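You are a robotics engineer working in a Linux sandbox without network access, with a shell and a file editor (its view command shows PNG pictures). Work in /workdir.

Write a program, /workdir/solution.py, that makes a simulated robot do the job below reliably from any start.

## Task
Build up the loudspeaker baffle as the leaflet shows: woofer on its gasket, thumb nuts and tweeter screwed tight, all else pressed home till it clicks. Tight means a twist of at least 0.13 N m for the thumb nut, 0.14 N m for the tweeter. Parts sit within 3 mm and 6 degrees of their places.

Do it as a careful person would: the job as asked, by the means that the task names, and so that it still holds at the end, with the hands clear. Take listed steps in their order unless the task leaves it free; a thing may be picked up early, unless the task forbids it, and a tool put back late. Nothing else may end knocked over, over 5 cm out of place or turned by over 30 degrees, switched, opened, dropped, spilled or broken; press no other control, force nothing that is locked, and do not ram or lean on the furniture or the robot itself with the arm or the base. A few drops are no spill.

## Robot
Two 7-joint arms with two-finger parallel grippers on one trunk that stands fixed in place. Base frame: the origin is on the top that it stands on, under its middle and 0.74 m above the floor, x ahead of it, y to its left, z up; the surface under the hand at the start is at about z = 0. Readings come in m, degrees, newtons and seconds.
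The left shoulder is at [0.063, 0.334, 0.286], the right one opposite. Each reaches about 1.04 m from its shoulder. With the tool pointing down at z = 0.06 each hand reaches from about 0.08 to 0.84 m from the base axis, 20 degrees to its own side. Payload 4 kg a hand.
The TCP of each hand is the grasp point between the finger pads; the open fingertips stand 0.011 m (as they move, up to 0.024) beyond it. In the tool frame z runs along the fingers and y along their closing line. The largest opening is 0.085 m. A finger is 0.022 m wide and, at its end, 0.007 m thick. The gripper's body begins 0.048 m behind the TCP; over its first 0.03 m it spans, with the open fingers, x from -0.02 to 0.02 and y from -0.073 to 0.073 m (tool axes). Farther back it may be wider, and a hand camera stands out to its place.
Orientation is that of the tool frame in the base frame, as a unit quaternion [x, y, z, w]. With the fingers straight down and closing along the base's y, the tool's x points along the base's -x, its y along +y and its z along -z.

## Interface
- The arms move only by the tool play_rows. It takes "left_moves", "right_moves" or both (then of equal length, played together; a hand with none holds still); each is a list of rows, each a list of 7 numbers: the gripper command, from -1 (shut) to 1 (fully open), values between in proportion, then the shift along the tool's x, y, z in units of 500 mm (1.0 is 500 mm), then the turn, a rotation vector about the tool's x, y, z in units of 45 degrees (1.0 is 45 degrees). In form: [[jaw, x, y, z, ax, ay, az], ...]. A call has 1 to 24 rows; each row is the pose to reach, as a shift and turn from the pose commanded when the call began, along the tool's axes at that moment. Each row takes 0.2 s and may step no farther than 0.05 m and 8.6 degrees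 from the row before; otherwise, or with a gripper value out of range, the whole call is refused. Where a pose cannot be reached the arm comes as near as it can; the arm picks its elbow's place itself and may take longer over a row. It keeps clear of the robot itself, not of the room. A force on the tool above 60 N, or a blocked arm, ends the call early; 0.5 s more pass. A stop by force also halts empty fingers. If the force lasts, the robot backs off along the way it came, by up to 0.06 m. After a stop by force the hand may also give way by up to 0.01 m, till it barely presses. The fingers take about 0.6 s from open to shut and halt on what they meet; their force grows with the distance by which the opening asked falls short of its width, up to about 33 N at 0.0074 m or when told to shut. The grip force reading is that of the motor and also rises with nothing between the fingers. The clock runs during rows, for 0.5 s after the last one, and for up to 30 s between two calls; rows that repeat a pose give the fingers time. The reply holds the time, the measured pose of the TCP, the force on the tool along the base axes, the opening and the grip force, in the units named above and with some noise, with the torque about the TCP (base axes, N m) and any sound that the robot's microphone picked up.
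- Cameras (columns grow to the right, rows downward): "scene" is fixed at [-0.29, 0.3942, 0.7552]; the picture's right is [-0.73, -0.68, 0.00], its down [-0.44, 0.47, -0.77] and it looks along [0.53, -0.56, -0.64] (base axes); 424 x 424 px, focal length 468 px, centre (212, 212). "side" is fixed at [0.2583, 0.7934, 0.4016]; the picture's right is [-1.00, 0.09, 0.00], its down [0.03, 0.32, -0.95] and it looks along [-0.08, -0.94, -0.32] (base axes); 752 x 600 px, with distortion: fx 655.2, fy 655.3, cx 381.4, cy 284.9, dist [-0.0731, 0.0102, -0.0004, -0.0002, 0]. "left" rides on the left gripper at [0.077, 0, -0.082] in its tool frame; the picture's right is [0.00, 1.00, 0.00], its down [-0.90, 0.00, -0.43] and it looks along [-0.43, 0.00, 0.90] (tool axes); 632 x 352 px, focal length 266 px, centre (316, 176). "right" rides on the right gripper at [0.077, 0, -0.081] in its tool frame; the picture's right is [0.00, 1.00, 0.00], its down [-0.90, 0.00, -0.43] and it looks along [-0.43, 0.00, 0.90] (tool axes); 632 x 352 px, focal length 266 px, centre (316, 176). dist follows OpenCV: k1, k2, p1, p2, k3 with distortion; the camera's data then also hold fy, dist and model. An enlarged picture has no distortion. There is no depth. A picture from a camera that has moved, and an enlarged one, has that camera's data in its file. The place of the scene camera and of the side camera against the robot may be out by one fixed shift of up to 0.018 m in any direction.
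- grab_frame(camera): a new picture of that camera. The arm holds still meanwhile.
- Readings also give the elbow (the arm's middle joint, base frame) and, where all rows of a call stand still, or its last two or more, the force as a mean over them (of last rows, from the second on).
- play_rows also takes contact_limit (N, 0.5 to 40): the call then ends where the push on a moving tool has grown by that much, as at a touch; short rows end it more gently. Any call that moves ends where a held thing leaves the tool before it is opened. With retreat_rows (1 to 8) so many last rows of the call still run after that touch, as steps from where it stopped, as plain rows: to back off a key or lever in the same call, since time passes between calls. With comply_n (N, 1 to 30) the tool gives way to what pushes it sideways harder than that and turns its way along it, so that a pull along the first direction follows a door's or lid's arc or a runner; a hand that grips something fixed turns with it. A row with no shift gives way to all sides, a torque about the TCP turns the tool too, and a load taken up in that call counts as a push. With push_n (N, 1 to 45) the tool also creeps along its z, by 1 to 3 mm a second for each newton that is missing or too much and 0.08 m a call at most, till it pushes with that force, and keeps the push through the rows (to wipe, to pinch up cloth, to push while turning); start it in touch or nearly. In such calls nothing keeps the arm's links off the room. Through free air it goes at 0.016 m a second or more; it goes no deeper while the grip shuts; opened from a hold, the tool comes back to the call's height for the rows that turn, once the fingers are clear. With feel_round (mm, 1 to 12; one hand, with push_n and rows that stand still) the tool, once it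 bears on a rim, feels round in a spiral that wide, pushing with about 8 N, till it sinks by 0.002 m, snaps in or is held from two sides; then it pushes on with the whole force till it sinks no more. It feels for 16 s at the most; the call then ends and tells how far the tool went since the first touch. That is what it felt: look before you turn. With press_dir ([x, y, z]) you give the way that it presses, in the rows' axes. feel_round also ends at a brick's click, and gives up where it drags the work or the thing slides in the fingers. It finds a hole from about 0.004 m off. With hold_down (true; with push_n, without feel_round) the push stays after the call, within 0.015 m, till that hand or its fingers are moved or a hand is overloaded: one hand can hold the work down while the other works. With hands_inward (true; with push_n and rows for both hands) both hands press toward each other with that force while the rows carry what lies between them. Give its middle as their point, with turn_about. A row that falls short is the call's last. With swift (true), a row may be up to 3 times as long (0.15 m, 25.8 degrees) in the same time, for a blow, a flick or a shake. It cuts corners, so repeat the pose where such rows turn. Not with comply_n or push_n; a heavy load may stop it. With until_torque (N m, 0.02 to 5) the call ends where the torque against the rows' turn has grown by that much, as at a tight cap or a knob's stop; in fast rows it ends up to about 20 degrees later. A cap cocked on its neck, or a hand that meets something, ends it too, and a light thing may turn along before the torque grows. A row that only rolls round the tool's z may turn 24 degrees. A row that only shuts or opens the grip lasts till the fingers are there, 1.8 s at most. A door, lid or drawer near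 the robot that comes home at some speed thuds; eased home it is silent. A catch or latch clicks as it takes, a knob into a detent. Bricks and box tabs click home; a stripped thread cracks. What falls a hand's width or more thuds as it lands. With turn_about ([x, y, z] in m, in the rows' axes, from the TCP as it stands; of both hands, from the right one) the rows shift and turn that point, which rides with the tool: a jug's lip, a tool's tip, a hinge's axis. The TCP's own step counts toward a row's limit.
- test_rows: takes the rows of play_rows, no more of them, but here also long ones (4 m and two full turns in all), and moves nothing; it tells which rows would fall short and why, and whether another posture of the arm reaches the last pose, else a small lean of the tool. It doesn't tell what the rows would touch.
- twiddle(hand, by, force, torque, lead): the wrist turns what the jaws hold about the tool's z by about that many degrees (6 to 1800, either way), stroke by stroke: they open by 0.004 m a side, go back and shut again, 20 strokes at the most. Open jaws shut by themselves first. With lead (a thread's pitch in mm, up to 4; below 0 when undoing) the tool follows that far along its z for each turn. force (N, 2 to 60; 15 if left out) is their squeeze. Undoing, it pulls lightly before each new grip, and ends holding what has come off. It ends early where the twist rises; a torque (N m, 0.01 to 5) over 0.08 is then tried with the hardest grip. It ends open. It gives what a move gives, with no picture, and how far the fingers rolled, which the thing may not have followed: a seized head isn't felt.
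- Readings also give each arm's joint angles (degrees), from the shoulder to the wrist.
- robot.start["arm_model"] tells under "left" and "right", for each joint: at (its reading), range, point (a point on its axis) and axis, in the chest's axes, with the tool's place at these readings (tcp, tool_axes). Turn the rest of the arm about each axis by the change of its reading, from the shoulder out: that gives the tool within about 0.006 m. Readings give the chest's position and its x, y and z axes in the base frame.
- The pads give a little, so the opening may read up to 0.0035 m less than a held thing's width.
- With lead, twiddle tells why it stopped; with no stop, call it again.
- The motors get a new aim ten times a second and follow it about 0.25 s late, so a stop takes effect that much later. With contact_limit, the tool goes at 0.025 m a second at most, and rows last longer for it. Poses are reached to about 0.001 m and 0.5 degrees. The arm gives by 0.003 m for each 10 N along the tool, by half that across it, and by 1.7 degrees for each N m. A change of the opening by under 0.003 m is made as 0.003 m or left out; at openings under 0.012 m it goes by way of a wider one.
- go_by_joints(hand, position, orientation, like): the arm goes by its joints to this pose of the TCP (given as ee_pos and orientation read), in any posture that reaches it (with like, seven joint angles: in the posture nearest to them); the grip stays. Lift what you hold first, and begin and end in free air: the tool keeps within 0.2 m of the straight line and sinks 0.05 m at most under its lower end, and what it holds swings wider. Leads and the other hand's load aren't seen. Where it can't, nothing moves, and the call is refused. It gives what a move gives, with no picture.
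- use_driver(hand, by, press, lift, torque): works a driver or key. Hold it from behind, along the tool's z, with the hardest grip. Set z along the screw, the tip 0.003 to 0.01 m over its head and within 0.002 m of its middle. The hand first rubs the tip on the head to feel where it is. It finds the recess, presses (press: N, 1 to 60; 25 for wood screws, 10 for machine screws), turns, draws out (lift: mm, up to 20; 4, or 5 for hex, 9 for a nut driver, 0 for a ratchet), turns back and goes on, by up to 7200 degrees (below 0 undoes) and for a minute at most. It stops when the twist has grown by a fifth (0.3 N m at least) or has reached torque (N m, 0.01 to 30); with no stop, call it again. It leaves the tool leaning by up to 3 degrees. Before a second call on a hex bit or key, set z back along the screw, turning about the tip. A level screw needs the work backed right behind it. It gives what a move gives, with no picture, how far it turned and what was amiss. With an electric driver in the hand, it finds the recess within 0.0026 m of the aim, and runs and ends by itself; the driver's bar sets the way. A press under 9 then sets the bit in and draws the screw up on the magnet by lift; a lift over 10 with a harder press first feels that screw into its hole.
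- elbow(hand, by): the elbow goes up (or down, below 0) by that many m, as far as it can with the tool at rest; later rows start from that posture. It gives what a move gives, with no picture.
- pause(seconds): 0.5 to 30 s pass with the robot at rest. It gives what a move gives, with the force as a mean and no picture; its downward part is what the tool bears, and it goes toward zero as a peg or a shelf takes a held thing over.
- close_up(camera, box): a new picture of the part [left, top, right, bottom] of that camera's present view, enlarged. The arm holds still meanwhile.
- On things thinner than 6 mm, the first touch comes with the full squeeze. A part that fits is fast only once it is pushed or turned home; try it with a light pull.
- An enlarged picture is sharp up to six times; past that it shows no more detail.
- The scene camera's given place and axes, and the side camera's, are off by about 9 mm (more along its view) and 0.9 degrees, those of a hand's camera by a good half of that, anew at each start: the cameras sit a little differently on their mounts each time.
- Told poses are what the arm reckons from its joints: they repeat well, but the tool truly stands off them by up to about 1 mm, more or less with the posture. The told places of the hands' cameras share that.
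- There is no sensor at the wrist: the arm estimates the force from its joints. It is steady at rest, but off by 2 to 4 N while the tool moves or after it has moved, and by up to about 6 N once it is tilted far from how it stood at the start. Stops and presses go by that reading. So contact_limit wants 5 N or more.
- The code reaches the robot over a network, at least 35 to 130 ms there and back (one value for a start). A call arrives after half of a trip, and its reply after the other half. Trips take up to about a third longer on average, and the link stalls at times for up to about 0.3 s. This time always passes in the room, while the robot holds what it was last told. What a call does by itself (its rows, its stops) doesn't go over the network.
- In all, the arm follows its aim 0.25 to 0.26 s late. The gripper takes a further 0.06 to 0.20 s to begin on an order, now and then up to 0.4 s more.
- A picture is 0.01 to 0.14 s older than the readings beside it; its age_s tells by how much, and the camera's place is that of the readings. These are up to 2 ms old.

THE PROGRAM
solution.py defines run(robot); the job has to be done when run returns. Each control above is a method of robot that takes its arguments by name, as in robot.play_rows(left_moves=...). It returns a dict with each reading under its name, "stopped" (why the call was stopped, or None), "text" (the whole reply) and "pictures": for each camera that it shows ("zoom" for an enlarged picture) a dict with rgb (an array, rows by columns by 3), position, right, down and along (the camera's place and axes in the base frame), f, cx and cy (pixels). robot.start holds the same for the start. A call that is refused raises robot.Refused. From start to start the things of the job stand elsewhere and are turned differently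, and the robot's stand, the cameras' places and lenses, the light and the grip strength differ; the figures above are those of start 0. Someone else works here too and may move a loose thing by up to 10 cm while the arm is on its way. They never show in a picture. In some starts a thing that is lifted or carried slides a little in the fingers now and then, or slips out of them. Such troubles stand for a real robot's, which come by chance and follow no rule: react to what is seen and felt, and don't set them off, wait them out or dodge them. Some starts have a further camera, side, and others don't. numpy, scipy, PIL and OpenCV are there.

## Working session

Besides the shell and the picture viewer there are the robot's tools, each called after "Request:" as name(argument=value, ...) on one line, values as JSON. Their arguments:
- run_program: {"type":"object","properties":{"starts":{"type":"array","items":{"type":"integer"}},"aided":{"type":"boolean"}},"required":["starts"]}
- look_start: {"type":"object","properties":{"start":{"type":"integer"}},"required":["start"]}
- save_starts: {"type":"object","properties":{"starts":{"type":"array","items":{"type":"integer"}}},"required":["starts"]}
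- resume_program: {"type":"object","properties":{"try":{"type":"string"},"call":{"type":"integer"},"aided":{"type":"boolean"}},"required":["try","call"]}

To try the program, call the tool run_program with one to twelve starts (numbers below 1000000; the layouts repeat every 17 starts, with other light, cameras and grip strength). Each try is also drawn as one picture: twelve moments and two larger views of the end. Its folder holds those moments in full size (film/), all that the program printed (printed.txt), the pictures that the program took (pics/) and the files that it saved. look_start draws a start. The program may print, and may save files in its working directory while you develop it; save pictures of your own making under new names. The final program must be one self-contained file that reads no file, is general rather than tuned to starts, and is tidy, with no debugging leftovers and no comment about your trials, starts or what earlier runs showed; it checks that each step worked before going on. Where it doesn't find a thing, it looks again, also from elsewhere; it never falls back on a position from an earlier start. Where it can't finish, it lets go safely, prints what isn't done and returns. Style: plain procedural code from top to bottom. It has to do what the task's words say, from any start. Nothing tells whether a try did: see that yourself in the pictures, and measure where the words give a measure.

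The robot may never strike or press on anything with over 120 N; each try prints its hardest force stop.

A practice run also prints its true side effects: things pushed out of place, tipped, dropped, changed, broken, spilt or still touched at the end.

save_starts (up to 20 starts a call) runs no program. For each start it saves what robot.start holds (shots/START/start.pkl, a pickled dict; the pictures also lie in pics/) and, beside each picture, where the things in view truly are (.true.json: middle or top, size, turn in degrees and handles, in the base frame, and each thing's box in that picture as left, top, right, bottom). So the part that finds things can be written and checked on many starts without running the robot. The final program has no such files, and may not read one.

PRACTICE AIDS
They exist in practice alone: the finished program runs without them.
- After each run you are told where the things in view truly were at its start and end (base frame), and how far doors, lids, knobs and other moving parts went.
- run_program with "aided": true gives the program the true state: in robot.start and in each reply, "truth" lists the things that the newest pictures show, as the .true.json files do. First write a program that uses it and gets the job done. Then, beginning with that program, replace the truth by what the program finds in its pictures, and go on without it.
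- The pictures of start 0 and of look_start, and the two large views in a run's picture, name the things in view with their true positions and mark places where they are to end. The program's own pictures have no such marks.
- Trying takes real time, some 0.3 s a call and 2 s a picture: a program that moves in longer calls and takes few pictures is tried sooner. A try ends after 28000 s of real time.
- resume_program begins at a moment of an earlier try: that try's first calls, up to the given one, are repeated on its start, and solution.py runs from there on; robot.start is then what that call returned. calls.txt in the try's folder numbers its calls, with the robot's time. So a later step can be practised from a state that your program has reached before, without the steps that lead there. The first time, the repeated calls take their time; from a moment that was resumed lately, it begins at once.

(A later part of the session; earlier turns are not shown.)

View /workdir/pics/a.png

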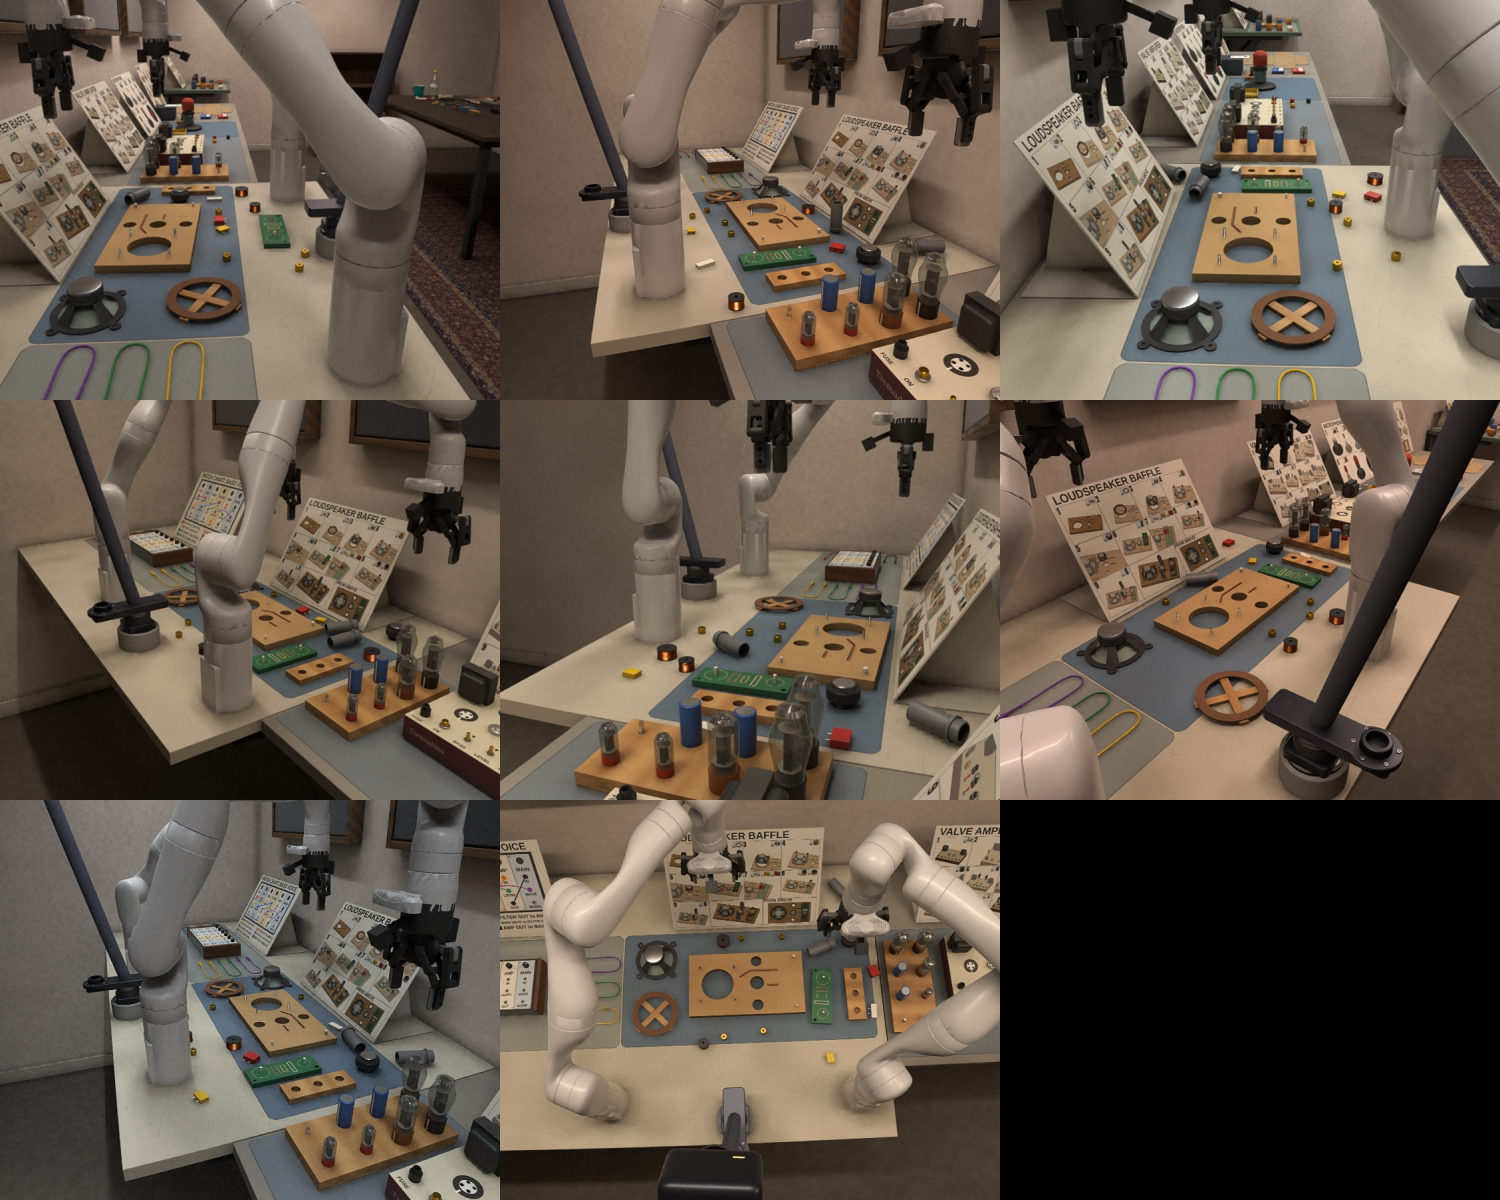

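```bash
cd /workdir && ls && wc -l src/* tools/* && cat src/10_geometry.py src/20_parts.py
```

```text
pics
runs
shots
solution.py
src
start0
summ.txt
tools
   72 src/10_geometry.py
  145 src/20_parts.py
  173 src/30_edges.py
  139 src/40_room.py
  141 src/50_move.py
  125 src/60_plan.py
  149 src/70_look.py
  100 src/80_work.py
   43 src/95_debug.py
   19 src/98_pos.py
   34 src/99_test.py
   14 tools/build.py
   24 tools/lg.py
    3 tools/lg.sh
   29 tools/maps.py
   68 tools/off.py
   21 tools/plantest.py
   10 tools/sheet.py
   11 tools/summ.py
   18 tools/truthjob.py
   37 tools/xlib.py
 1375 total
import cv2
import numpy as np
from scipy.spatial.transform import Rotation

MM = 0.001
X, Y, Z = np.eye(3)


# ---------------------------------------------------------------- poses (4 x 4 matrices)

def pose(position=(0, 0, 0), turn=None):
    """A pose from a position and a rotation matrix."""
    out = np.eye(4)
    out[:3, 3] = position
    if turn is not None:
        out[:3, :3] = turn
    return out


def shift(x, y, z):
    return pose((x, y, z))


def spin(axis, degrees):
    return pose(turn=Rotation.from_rotvec(np.radians(degrees) * np.asarray(axis, float)).as_matrix())


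def inverse(T):
    return pose(-T[:3, :3].T @ T[:3, 3], T[:3, :3].T)


def apply(T, points):
    return np.asarray(points) @ T[:3, :3].T + T[:3, 3]


def unit(v):
    v = np.asarray(v, float)
    return v / np.maximum(np.linalg.norm(v, axis=-1, keepdims=True), 1e-12)


def axes(z, x):
    """The rotation whose z is given and whose x is nearest to the given x."""
    z = unit(z)
    x = unit(x - z * np.dot(x, z))
    return np.column_stack([x, np.cross(z, x), z])


def nudge(step):
    """A pose from a shift (m) and a rotation vector (radians)."""
    return pose(step[:3], cv2.Rodrigues(np.asarray(step[3:], float))[0])


def difference(A, B):
    """The shift and rotation vector that lead from A to B, in A's axes."""
    D = inverse(A) @ B
    return np.concatenate([D[:3, 3], Rotation.from_matrix(D[:3, :3]).as_rotvec()])


def apart(A, B):
    """Distance (m) and angle (degrees) between two poses."""
    d = difference(A, B)
    return np.linalg.norm(d[:3]), np.degrees(np.linalg.norm(d[3:]))


def heading(v):
    return np.degrees(np.arctan2(v[1], v[0]))


def wrap(degrees, period=360):
    return (degrees + period / 2) % period - period / 2



# ---------------------------------------------------------------- the parts (given in mm, z up as assembled)

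def box(x0, x1, y0, y1, z0, z1):
    return "box", np.array([x0 + x1, y0 + y1, z0 + z1]) * MM / 2, np.array([x1 - x0, y1 - y0, z1 - z0]) * MM / 2


def drum(radius, z0, z1, x=0, y=0):
    return "drum", np.array([x, y, (z0 + z1) / 2]) * MM, np.array([radius, radius, (z1 - z0) / 2]) * MM


def ring(radius, z, x=0, y=0):
    return np.array([x, y, z]) * MM, radius * MM


def line(a, b):
    return np.array(a) * MM, np.array(b) * MM


def at(x, y, z):
    return shift(x * MM, y * MM, z * MM)


def hold(width, half, low, high, frame=np.eye(4)):
    """Where the pads may lie: they close along the frame's y, on a face from -half to half and from low to high."""
    x, z = np.meshgrid(np.linspace(-half, half, 5), np.linspace(low, high, 15))
    return dict(frame=frame, width=width * MM, face=np.column_stack([x.ravel(), z.ravel()]) * MM)


def leaded(length, thickness, height):
    return dict(solids=[box(-length / 2, length / 2, -thickness / 2, thickness / 2, 0, height),
                        drum(0.6, -7.5, 0, -7.5), drum(0.6, -7.5, 0, 7.5)], rounding=0.8 * MM,
                holds=[hold(length, thickness / 2 - 0.5, 0, height, spin(Z, 90))],
                turn=180, leans=range(-60, 61, 5), floor=-1 * MM, entry=8 * MM, rests=[spin(X, 90)])


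def coil(radius):
    return dict(solids=[drum(radius, 0, 2), drum(radius, 18, 20)], bulk=[drum(radius - 1.5, 2, 18)],
                rings=[ring(3.25, 20)], holds=[hold(2 * radius, 2, 0, 20)],
                turn=15, leans=range(-45, 46, 15), floor=1.5 * MM, entry=13.5 * MM, rests=[np.eye(4)])


EARS = [(x, y) for x in (-47.4, 47.4) for y in (-47.4, 47.4)]

# solids have edges that a picture shows; bulk only hides things and is in the way; rings and lines are further edges.
# turn: the part is the same after so many degrees.  leans: how the tool may lean against its z when fitting it.
# floor: how low the fingertips may reach on it.  entry: how far over its place it first meets what takes it.
# rests: how it lies on a bench, the handiest way first.
KINDS = {
    "baffle": dict(
        solids=[box(-160, 160, -90, 90, 0, 18), drum(4, 18, 28, 136, 72), drum(2.7, 18, 28, 136, -72),
                *(drum(2.5, 18, 35, x - 80, y) for x, y in EARS)],
        rings=[ring(44.6, 18, -80), ring(19.2, 18, 30), ring(15.1, 18, 30, 64), ring(15.1, 18, 30, -64)],
        turn=360, rests=[np.eye(4)]),
    "stand": dict(solids=[box(-67, 67, -8, 8, 0, 8), box(-8, 8, -67, 67, 0, 8)], turn=90, rests=[np.eye(4)]),
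    "gasket": dict(
        solids=[], bulk=[], rings=[ring(63, 3), ring(47, 3)], body=[drum(63, 0, 3)],
        holds=[hold(16, 8, 0, 3, at(0, 55, 0)), hold(16, 8, 0, 3, at(0, 55, 0) @ spin(Z, 180))],
        turn=15, leans=[0], floor=-1 * MM, entry=17 * MM, rests=[np.eye(4)]),
    "woofer": dict(
        solids=[drum(60, 0, 3), drum(28, 36, 50.5), *(drum(9, 0, 3, x, y) for x, y in EARS)],
        bulk=[drum(40, 3, 11), drum(32, 11, 21), drum(24, 21, 36), drum(26.5, 50, 52)],
        rings=[ring(26.5, 52), ring(47, 3), *(ring(3, 3, x, y) for x, y in EARS)],
        holds=[hold(56, 2, 36, 50, spin(Z, a)) for a in (0, 30, 60)],
        turn=90, leans=[0], floor=32 * MM, entry=14 * MM, rests=[np.eye(4)]),
    "nut": dict(
        solids=[drum(8.3, 1, 13)], rings=[ring(7.5, 14), ring(2.7, 14)], bulk=[drum(7.5, 0, 14)],
        holds=[hold(16.5, 1.5, 1, 13)], turn=15, leans=range(-45, 46, 15), floor=5 * MM, entry=11 * MM, rests=[np.eye(4)]),
    "tweeter": dict(
        solids=[drum(18.8, 0, 12), drum(25.7, 12, 28), drum(16.2, 28, 36)],
        holds=[hold(51.5, 2, 12, 28)], turn=15, leans=range(-45, 46, 15), floor=15 * MM, entry=12 * MM, rests=[np.eye(4)]),
    "board": dict(
        solids=[box(-28, 28, -80, 80, 0, 12), drum(3, 12, 25.5, -3, 52), drum(3, 12, 25.5, -3, -50.7)],
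        rings=[ring(4.5, 12, 18, 72), ring(3.16, 12, 18, -72),
               *(ring(2.2, 12, x, y) for x in (-7.5, 7.5) for y in (21, 1.8, -17.4))],
        holds=[hold(56, 11, 0, 12, spin(Z, a)) for a in (90, -90)],
        turn=360, leans=range(-30, 31, 15), floor=3 * MM, entry=10 * MM, rests=[np.eye(4)]),
    "treble capacitor": leaded(27, 10, 20),
    "bass capacitor": leaded(32, 13, 25),
    "resistor": leaded(40, 9, 16),
    "large coil": coil(19),
    "small coil": coil(14.5),
    "tube": dict(
        solids=[drum(15, 0, 80), drum(18, 12, 15)], rings=[ring(13, 0), ring(13, 80)],
        holds=[hold(30, 2, 48, 76)], turn=15, leans=range(-60, 61, 15), floor=40 * MM, entry=12 * MM,
        rests=[np.eye(4), spin(Y, 92.7)]),
}

# The leaflet's steps: the part, what takes it, its place there, and how it is made fast.
STEPS = [
    ("gasket", "baffle", at(-80, 0, 18), "lay"),
    ("woofer", "baffle", at(-80, 0, 21), "lay"),
    *(("nut", "baffle", at(x - 80, y, 24), "screw") for x, y in (EARS[0], EARS[3], EARS[1], EARS[2])),
    ("tweeter", "baffle", at(30, 0, 6), "screw"),
    ("board", "baffle", at(118, 0, 18), "press"),
    ("treble capacitor", "board", at(0, 1.8, 12), "press"),
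    ("bass capacitor", "board", at(0, -17.4, 12), "press"),
    ("resistor", "board", at(0, 21, 12), "press"),
    ("large coil", "board", at(-3, -50.7, 12), "press"),
    ("small coil", "board", at(-3, 52, 12), "press"),
    ("tube", "baffle", at(30, 64, 6), "press"),
    ("tube", "baffle", at(30, -64, 6), "press"),
]

# What must not be touched, with some air round it: the robot's own posts (base frame), the rest (the mat's frame).
POSTS = [drum(62, 0, 340, 60, 330), drum(62, 0, 340, 60, -330), drum(54, 0, 90), box(-120, 88, -33, 33, 78, 120),
         box(-150, 10, -25, 25, 100, 600)]
FURNITURE = [
    ([box(-5, 60, -240, 198, -10, 335)], at(168, 0, 0) @ spin(Y, 33)),
    ([box(250, 400, -240, 198, 0, 110), box(420, 500, -900, 900, 0, 900), box(-120, 38, -330, -275, 0, 22),
      box(-170, 125, -560, -392, 0, 30), box(-95, 125, -560, -398, 0, 138), box(-170, -95, -560, -430, 0, 85),
      box(-200, 200, -900, -540, 0, 140), box(165, 420, -900, -500, 0, 300),
      box(-170, 170, 480, 900, 0, 70), box(165, 420, 480, 900, 0, 300)], np.eye(4)),
]


def masses(kind):
    """The solids of a kind of part that hide what lies behind them."""
    return kind["solids"] + kind.get("bulk", [])


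def body(kind):
    """The solids of a kind of part that a hand has to keep clear of."""
    return kind.get("body") or masses(kind)


def skin(solids, step=6 * MM):
    """Points spread over the solids' sides."""
    points = []
    for shape, middle, half in solids:
        x, y, z = (np.linspace(-h, h, int(2 * h / step) + 2) for h in half)
        if shape == "drum":
            rim = ring_points(np.zeros(3), half[0], step)[0]
        else:
            rim = np.array([(a, b, 0) for a in x for b in y if abs(a) == half[0] or abs(b) == half[1]])
        points += [middle + rim + height * Z for height in z]
    return np.concatenate(points)


def resting(kind, rest):
    """The part's pose when it lies in that way with its middle over the origin."""
    points = apply(rest, skin(body(kind)))
    middle = (points.min(0) + points.max(0)) / 2
    return shift(-middle[0], -middle[1], -points[:, 2].min()) @ rest
```

```bash
cd /workdir && cat src/30_edges.py src/40_room.py
```

```text
# ---------------------------------------------------------------- fitting shapes to edges in a picture

def project(view, points):
    """Pixels (counted so that a pixel's middle is whole) of points given in the base frame."""
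    p = (points - view["pose"][:3, 3]) @ view["pose"][:3, :3]
    return view["f"] * p[..., :2] / np.maximum(p[..., 2:], 0.01) + view["centre"]


def on_level(view, pixels, z):
    """The points at height z that these pixels show."""
    rays = np.concatenate([(np.asarray(pixels, float) - view["centre"]) / view["f"],
                           np.ones(np.shape(pixels)[:-1] + (1,))], -1) @ view["pose"][:3, :3].T
    eye = view["pose"][:3, 3]
    return eye + rays * (z - eye[2]) / np.minimum(rays[..., 2:], -0.05)


def in_picture(view, pixels, border=2):
    rows, columns = view["rgb"].shape[:2]
    return ((pixels >= border) & (pixels < np.array([columns, rows]) - 1 - border)).all(-1)


def hidden(solids, points, eye, shrink=0.35 * MM):
    """Which points one of the solids hides from the eye (all in the solids' frame)."""
    rays = eye - points
    rays = np.where(np.abs(rays) < 1e-9, 1e-9, rays)
    out = np.zeros(len(points), bool)
    for kind, middle, half in solids:
        start, half = points - middle, np.maximum(half - shrink, 0.1 * MM)
        a, b = (-half - start) / rays, (half - start) / rays
        enter, leave = np.minimum(a, b), np.maximum(a, b)
        if kind == "drum":
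            qa = (rays[:, :2] ** 2).sum(1)
            qb = (rays[:, :2] * start[:, :2]).sum(1)
            room = qb ** 2 - qa * ((start[:, :2] ** 2).sum(1) - half[0] ** 2)
            root = np.where(room > 0, np.sqrt(np.abs(room)), -1.0)
            enter[:, 0] = enter[:, 1] = (-qb - root) / qa
            leave[:, 0] = leave[:, 1] = (-qb + root) / qa
        out |= np.maximum(enter.max(1), 0) < np.minimum(leave.min(1), 1)
    return out


def line_points(a, b, step):
    n = max(int(np.linalg.norm(b - a) / step), 1)
    t = (np.arange(n)[:, None] + 1) / (n + 1)
    return a + t * (b - a), np.tile(unit(b - a), (n, 1))


def ring_points(middle, radius, step):
    a = np.linspace(0, 2 * np.pi, 4 * int(np.pi * radius / step / 2 + 1), endpoint=False)
    out = np.column_stack([np.cos(a), np.sin(a), 0 * a])
    return middle + radius * out, np.cross(Z, out)


def outline(shape, eye, step):
    """Points on the edges of a shape that the eye sees, with the edges' directions (shape's frame)."""
    found = [ring_points(m, r, step) for m, r in shape.get("rings", [])]
    found += [line_points(a, b, step) for a, b in shape.get("lines", [])]
    for kind, middle, half in shape["solids"]:
        if kind == "drum":
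            found += [ring_points(middle + s * half[2] * Z, half[0], step) for s in (-1, 1)]
            toward = (eye - middle) * (1, 1, 0)
            cosine = half[0] / max(np.linalg.norm(toward), 1e-6)
            for s in (-1, 1) if cosine < 0.8 else ():
                side = half[0] * (cosine * unit(toward) + s * np.sqrt(1 - cosine ** 2) * np.cross(Z, unit(toward)))
                found.append(line_points(middle + side - half[2] * Z, middle + side + half[2] * Z, step))
        elif kind == "box":
            rounding = shape.get("rounding", 0)
            for along, a, b in ((X, Y, Z), (Y, Z, X), (Z, X, Y)):
                for a, b in ((a, b), (-a, b), (a, -b), (-a, -b)):
                    edge = middle + (a + b) * (half - rounding)
                    seen = [np.dot(eye - edge, n) > 0 for n in (a, b)]
                    if any(seen):
                        out = unit(a + b) if all(seen) else unit(np.cross(along, eye - edge))
                        edge = edge + rounding * out * np.sign(np.dot(out, a + b))
                        found.append(line_points(edge - along * half, edge + along * half, step))
    points, directions = (np.concatenate(v) for v in zip(*found))
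    keep = ~hidden(masses(shape), points, eye)
    return points[keep], directions[keep]


def visible_edges(view, shape, T, screens=(), spacing=5):
    """The outline of a shape at T as far as the picture shows it; screens are (solids, pose) in front of it."""
    eye = view["pose"][:3, 3]
    step = spacing * np.linalg.norm(T[:3, 3] - eye) / view["f"]
    points, directions = outline(shape, apply(inverse(T), eye), step)
    world = apply(T, points)
    keep = in_picture(view, project(view, world))
    for solids, S in [*screens, *view["screens"]]:
        back = inverse(S)
        keep &= ~hidden(solids, apply(back, world), apply(back, eye), -0.5 * MM)
    return points[keep], directions[keep]


def pixels_and_normals(view, T, points, directions):
    pixels = project(view, apply(T, points))
    along = unit(project(view, apply(T, points + 1e-4 * directions)) - pixels)
    return pixels, along[:, ::-1] * (1, -1)


def edge_field(view, blur):
    """Per pixel the direction of the edge (angle doubled), of length near 1 where an edge is clear."""
    blur = round(blur, 1)
    if blur not in view["fields"]:
        soft = cv2.GaussianBlur(np.sqrt(view["rgb"] + 20), (0, 0), blur)
        gx, gy = (cv2.Sobel(soft, cv2.CV_32F, a, 1 - a, scale=blur / 8) for a in (1, 0))
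        xx, yy, xy = (gx * gx).sum(2), (gy * gy).sum(2), (gx * gy).sum(2)
        floor = 4 * np.median((xx + yy)[::4, ::4]) + 0.012
        view["fields"][blur] = np.dstack([xx - yy, 2 * xy]) / (xx + yy + floor)[..., None]
    return view["fields"][blur]


def edge_scores(view, poses, points, directions, blur):
    """For each of many poses, how well the picture's edges follow the outline (-1 to 1)."""
    field = edge_field(view, blur)
    turns, places = poses[:, :3, :3].transpose(0, 2, 1), poses[:, None, :3, 3]
    pixels = project(view, points @ turns + places)
    along = unit(project(view, (points + 1e-4 * directions) @ turns + places) - pixels)
    inside = in_picture(view, pixels, 0)
    at = np.where(inside[..., None], np.rint(pixels), 0).astype(int)
    g = field[at[..., 1], at[..., 0]]
    fit = g[..., 0] * (along[..., 1] ** 2 - along[..., 0] ** 2) - 2 * g[..., 1] * along[..., 0] * along[..., 1]
    return (fit * inside).mean(1)


def nearest_edges(view, pixels, normals, reach):
    """Along each normal, the offset of the best edge within reach (pixels) and how clear it is (0 to 1)."""
    offsets = np.arange(-np.ceil(reach) - 4, np.ceil(reach) + 4.1, 0.5)
    strip = 0
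    for side in (-1.5, -0.5, 0.5, 1.5):
        at = (pixels + side * normals[:, ::-1] * (1, -1))[:, None] + offsets[:, None] * normals[:, None]
        strip = strip + cv2.remap(view["rgb"], at.astype(np.float32), None, cv2.INTER_LINEAR,
                                  borderMode=cv2.BORDER_REPLICATE) / 4
    t = np.arange(-6, 7)
    slope = t * np.exp(-t ** 2 / 8.0)
    strength = np.linalg.norm(cv2.filter2D(strip, -1, (slope / slope[7:].sum())[None]), axis=2)
    clear = strength ** 2 / (strength ** 2 + 10.0 ** 2)
    peak = (strength >= np.roll(strength, 1, 1)) & (strength > np.roll(strength, -1, 1))
    merit = peak * (np.abs(offsets) <= reach) * clear * strength ** 0.3 * np.exp(-(offsets / reach) ** 2)
    best = np.clip(merit.argmax(1), 1, len(offsets) - 2)
    rows = np.arange(len(pixels))
    a, b, c = (strength[rows, best + k] for k in (-1, 0, 1))
    exact = offsets[best] + 0.5 * np.clip(0.5 * (c - a) / np.maximum(2 * b - a - c, 1e-6), -1, 1)
    return exact, np.where(merit[rows, best] > 0, clear[rows, best], 0)


def refine(view, shape, T, frame, freedom, screens=(), reaches=(6, 4, 3, 2.5, 2, 2)):
    """Move the shape onto the picture's edges.

    freedom tells how far it may be off along (m) and about (radians) the axes of frame.
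    Returns its pose and the share of its outline that lies on edges.
    """
    free = np.flatnonzero(freedom)
    basis = np.eye(6)[free] * np.asarray(freedom)[free, None]
    local, total, share = inverse(frame) @ T, np.zeros(len(free)), 0.0
    for reach in reaches:
        points, directions = visible_edges(view, shape, T, screens)
        if len(points) < 12:
            return T, 0.0
        pixels, normals = pixels_and_normals(view, T, points, directions)
        offsets, clear = nearest_edges(view, pixels, normals, reach)
        moved = [project(view, apply(frame @ nudge((total + 0.01 * e) @ basis) @ local, points))
                 for e in np.eye(len(free))]
        J = np.column_stack([100 * ((m - pixels) * normals).sum(1) for m in moved])
        step = np.zeros(len(free))
        for _ in range(4):
            weight = clear / (1 + ((offsets - J @ step) / (0.3 * reach)) ** 2) ** 2 / 9
            step = np.linalg.solve(J.T * weight @ J + np.eye(len(free)), J.T * weight @ offsets - total)
        total += step
        T = frame @ nudge(total @ basis) @ local
        share = np.mean((clear > 0.4) & (np.abs(offsets - J @ step) < 1.5))
    return T, share



# ---------------------------------------------------------------- where an arm can go

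SHOULDERS = {"left": np.array([0.06, 0.33, 0.2857]), "right": np.array([0.06, -0.33, 0.2857])}
UPPER_ARM, FOREARM, WRIST = 0.4208, 0.3144, 0.3095
WIDEST = 85.3 * MM
DOWN = spin(X, 180)


def fingertip(opening):
    """How far the fingertips stand beyond the TCP: they come forward as the jaws close."""
    return np.sqrt((57.5 * MM) ** 2 - (37 * MM - (WIDEST - opening) / 2) ** 2) - 33 * MM


def pads(opening):
    """The fingers as solids in the tool's frame."""
    y, z = opening / MM / 2, fingertip(opening) / MM
    return [solid for s in (-1, 1) for solid in (box(-11, 11, *sorted((s * y, s * (y + 7.5))), z - 38, z),
                                                 box(-14, 14, *sorted((s * (y + 2), s * (y + 16))), z - 60, z - 25))]


def hand_balls(opening):
    """The hand as balls (x, y, z, radius) in the tool's frame."""
    y, z = opening / MM / 2, fingertip(opening) / MM
    half = [(x, y + 3.5, z - back, 3.5) for x in (-7.5, -2.5, 2.5, 7.5) for back in (3.5, 9, 15, 21, 28, 35)]
    half += [(x, y + out, z, 0) for x in (-11, 11) for out in (0, 7)]
    half += [(x, y + out, z - back, 6) for x in (-8, 8) for out, back in ((7, 31), (12, 38), (18, 44), (24, 51))]
    half += [(x, t * (y + 25) + (1 - t) * 62, z - 88 + 37 * t, 12) for x in (-5, 5) for t in (0, 0.4, 0.75)]
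    half += [(x, t * (y + 7) + (1 - t) * 13, -70 + t * (z + 25), 8) for x in (-13, 13) for t in (0.1, 0.5, 0.9)]
    half += [(0, 15, -72, 24), (-45, 10, -84, 16), (-45, 10, -100, 16), (66, 26, -138, 23), (86, 6, -82, 17)]
    whole = half + [(x, -y, z, r) for x, y, z, r in half]
    whole += [(60, 0, -96, 18), (88, 0, -97, 18), (66, 0, -138, 23), (0, 0, -310, 55)]
    whole += [(0, 0, z, 44) for z in (-108, -135, -165, -200, -235, -270)]
    return np.array(whole) * MM


def load_balls(kind, T):
    """A part as balls, with T its pose in the tool's frame."""
    points = apply(T, skin(body(kind), 12 * MM))
    return np.column_stack([points, np.full(len(points), 1 * MM)])


def obstacles(job, but=None):
    """All that is in a hand's way, as (solids, pose)."""
    found = [(POSTS, np.eye(4))] + [(solids, job["mat"] @ T) for solids, T in FURNITURE]
    return found + [(body(KINDS[t["name"]]), t["pose"]) for t in job["things"] if t is not but]


def clearance(bodies, tools, balls, enough=30 * MM):
    """For each tool pose, the least gap between its balls and the bench or the bodies."""
    points = (balls[:, :3] @ tools[:, :3, :3].transpose(0, 2, 1) + tools[:, None, :3, 3]).reshape(-1, 3)
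    radii = np.tile(balls[:, 3], len(tools))
    gaps, lowest = np.minimum(points[:, 2] - radii, enough), points[:, 2] - radii - enough
    for solids, T in bodies:
        for shape, middle, half in solids:
            centre, reach = apply(T, middle), np.abs(T[:3, :3]) @ half
            near = np.flatnonzero(lowest < centre[2] + reach[2])
            for k in (1, 0):
                near = near[np.abs(points[near, k] - centre[k]) < reach[k] + radii[near] + enough]
            out = np.abs((points[near] - centre) @ T[:3, :3])
            if shape == "drum":
                out[:, 0], out[:, 1] = np.hypot(out[:, 0], out[:, 1]), -1
            out -= half
            gap = np.linalg.norm(np.maximum(out, 0), axis=1) + np.minimum(out.max(1), 0)
            gaps[near] = np.minimum(gaps[near], gap - radii[near])
    return gaps.reshape(len(tools), -1).min(1)


def about(axis, angles):
    return Rotation.from_rotvec(np.outer(angles, axis))


def stances(hand, tools):
    """Tool poses in terms that suit the arm: the wrist's distance and bearing from the shoulder, the TCP's height,
    the tool's lean (two numbers) and its roll, which is 0 with the camera on the far side (m and radians)."""
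    wrist = tools[:, :3, 3] - WRIST * tools[:, :3, 2] - SHOULDERS[hand]
    bearing = np.arctan2(wrist[:, 1], wrist[:, 0])
    local = (about(Z, -bearing) * Rotation.from_matrix(tools[:, :3, :3])).as_matrix()
    lean = unit(np.cross(-Z, local[:, :, 2])) * np.arccos(np.clip(-local[:, 2:, 2], -1, 1))
    camera = Rotation.from_rotvec(-lean).apply(local[:, :, 0])
    return np.column_stack([np.hypot(wrist[:, 0], wrist[:, 1]), bearing, tools[:, 2, 3], lean[:, :2],
                            np.arctan2(camera[:, 1], camera[:, 0])])


def tools_at(hand, stance):
    """The inverse of stances."""
    distance, bearing, height, lean_x, lean_y, roll = stance.T
    turns = about(Z, bearing) * Rotation.from_rotvec(np.column_stack([lean_x, lean_y, 0 * roll])) * about(Z, roll)
    tools = np.tile(np.eye(4), (len(stance), 1, 1))
    tools[:, :3, :3] = turns.as_matrix() @ DOWN[:3, :3]
    tools[:, :3, 3] = SHOULDERS[hand] + about(Z, bearing).apply(X) * distance[:, None] + WRIST * tools[:, :3, 2]
    tools[:, 2, 3] = height
    return tools


def joint_angles(hand, tools):
    """The joint angles (degrees) for each tool pose, with the elbow straight up."""
    wrist = tools[:, :3, 3] - WRIST * tools[:, :3, 2] - SHOULDERS[hand]
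    bearing, out = np.arctan2(wrist[:, 1], wrist[:, 0]), np.hypot(wrist[:, 0], wrist[:, 1])
    bend = np.arccos(np.clip(((wrist ** 2).sum(1) - UPPER_ARM ** 2 - FOREARM ** 2) / (2 * UPPER_ARM * FOREARM), -1, 1))
    pitch = np.arctan2(out, wrist[:, 2]) - np.arctan2(FOREARM * np.sin(bend), UPPER_ARM + FOREARM * np.cos(bend))
    rest = (about(Z, bearing) * about(Y, pitch + bend)).inv().as_matrix() @ tools[:, :3, :3] * (-1, -1, 1)
    sign = np.where(rest[:, 0, 2] < 0, -1, 1)
    side = 1 if hand == "left" else -1
    return np.degrees(np.column_stack([
        -side * bearing, pitch, 0 * bend, bend, side * np.arctan2(sign * rest[:, 1, 2], sign * rest[:, 0, 2]),
        sign * np.arccos(np.clip(rest[:, 2, 2], -1, 1)), side * np.arctan2(sign * rest[:, 2, 1], -sign * rest[:, 2, 0])]))


def strain(hand, tools):
    """How awkward each tool pose is for the arm: 0 when easy, infinite when out of reach."""
    joints, stance = np.abs(joint_angles(hand, tools)), stances(hand, tools)
    shares = [(joints[:, 3] - 130) / 13, (45 - joints[:, 3]) / 25, (joints[:, 5] - 95) / 18, (joints[:, 0] - 110) / 50,
              (np.degrees(np.abs(stance[:, 5])) - 100) / 65]
    shares = np.maximum(shares, 0)
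    return np.where((shares > 1).any(0) | (stance[:, 0] < 0.15), np.inf, 2 * (shares ** 2).sum(0))


def between(hand, a, b):
    """Tool poses from one stance to another, in small steps."""
    count = int(max(np.abs(b - a) / (0.008, 0.015, 0.008, 0.02, 0.02, 0.06))) + 2
    return tools_at(hand, np.linspace(a, b, count))


def route(hand, start, goal, bodies, balls, room=12 * MM):
    """The lowest way up, across and down from start to goal that keeps clear: its three legs, or None."""
    ends = np.array([start, goal])
    a, b = stances(hand, ends)
    gaps = clearance(bodies, ends, balls)
    for height in np.arange(min(a[2], b[2]), 0.42, 0.015):
        up, over = a.copy(), b.copy()
        up[2], over[2] = max(a[2], height), max(b[2], height)
        legs = [between(hand, a, up), between(hand, up, over), between(hand, over, b)]
        gone = np.linalg.norm(legs[1][:, None, :3, 3] - ends[:, :3, 3], axis=2)
        needs = [gaps[0], (gaps + 0.15 * gone).min(1), gaps[1]]
        if all((clearance(bodies, legs[k], balls) > np.minimum(needs[k], room) - 1 * MM).all() for k in (1, 0, 2)):
            return legs
    return None
```

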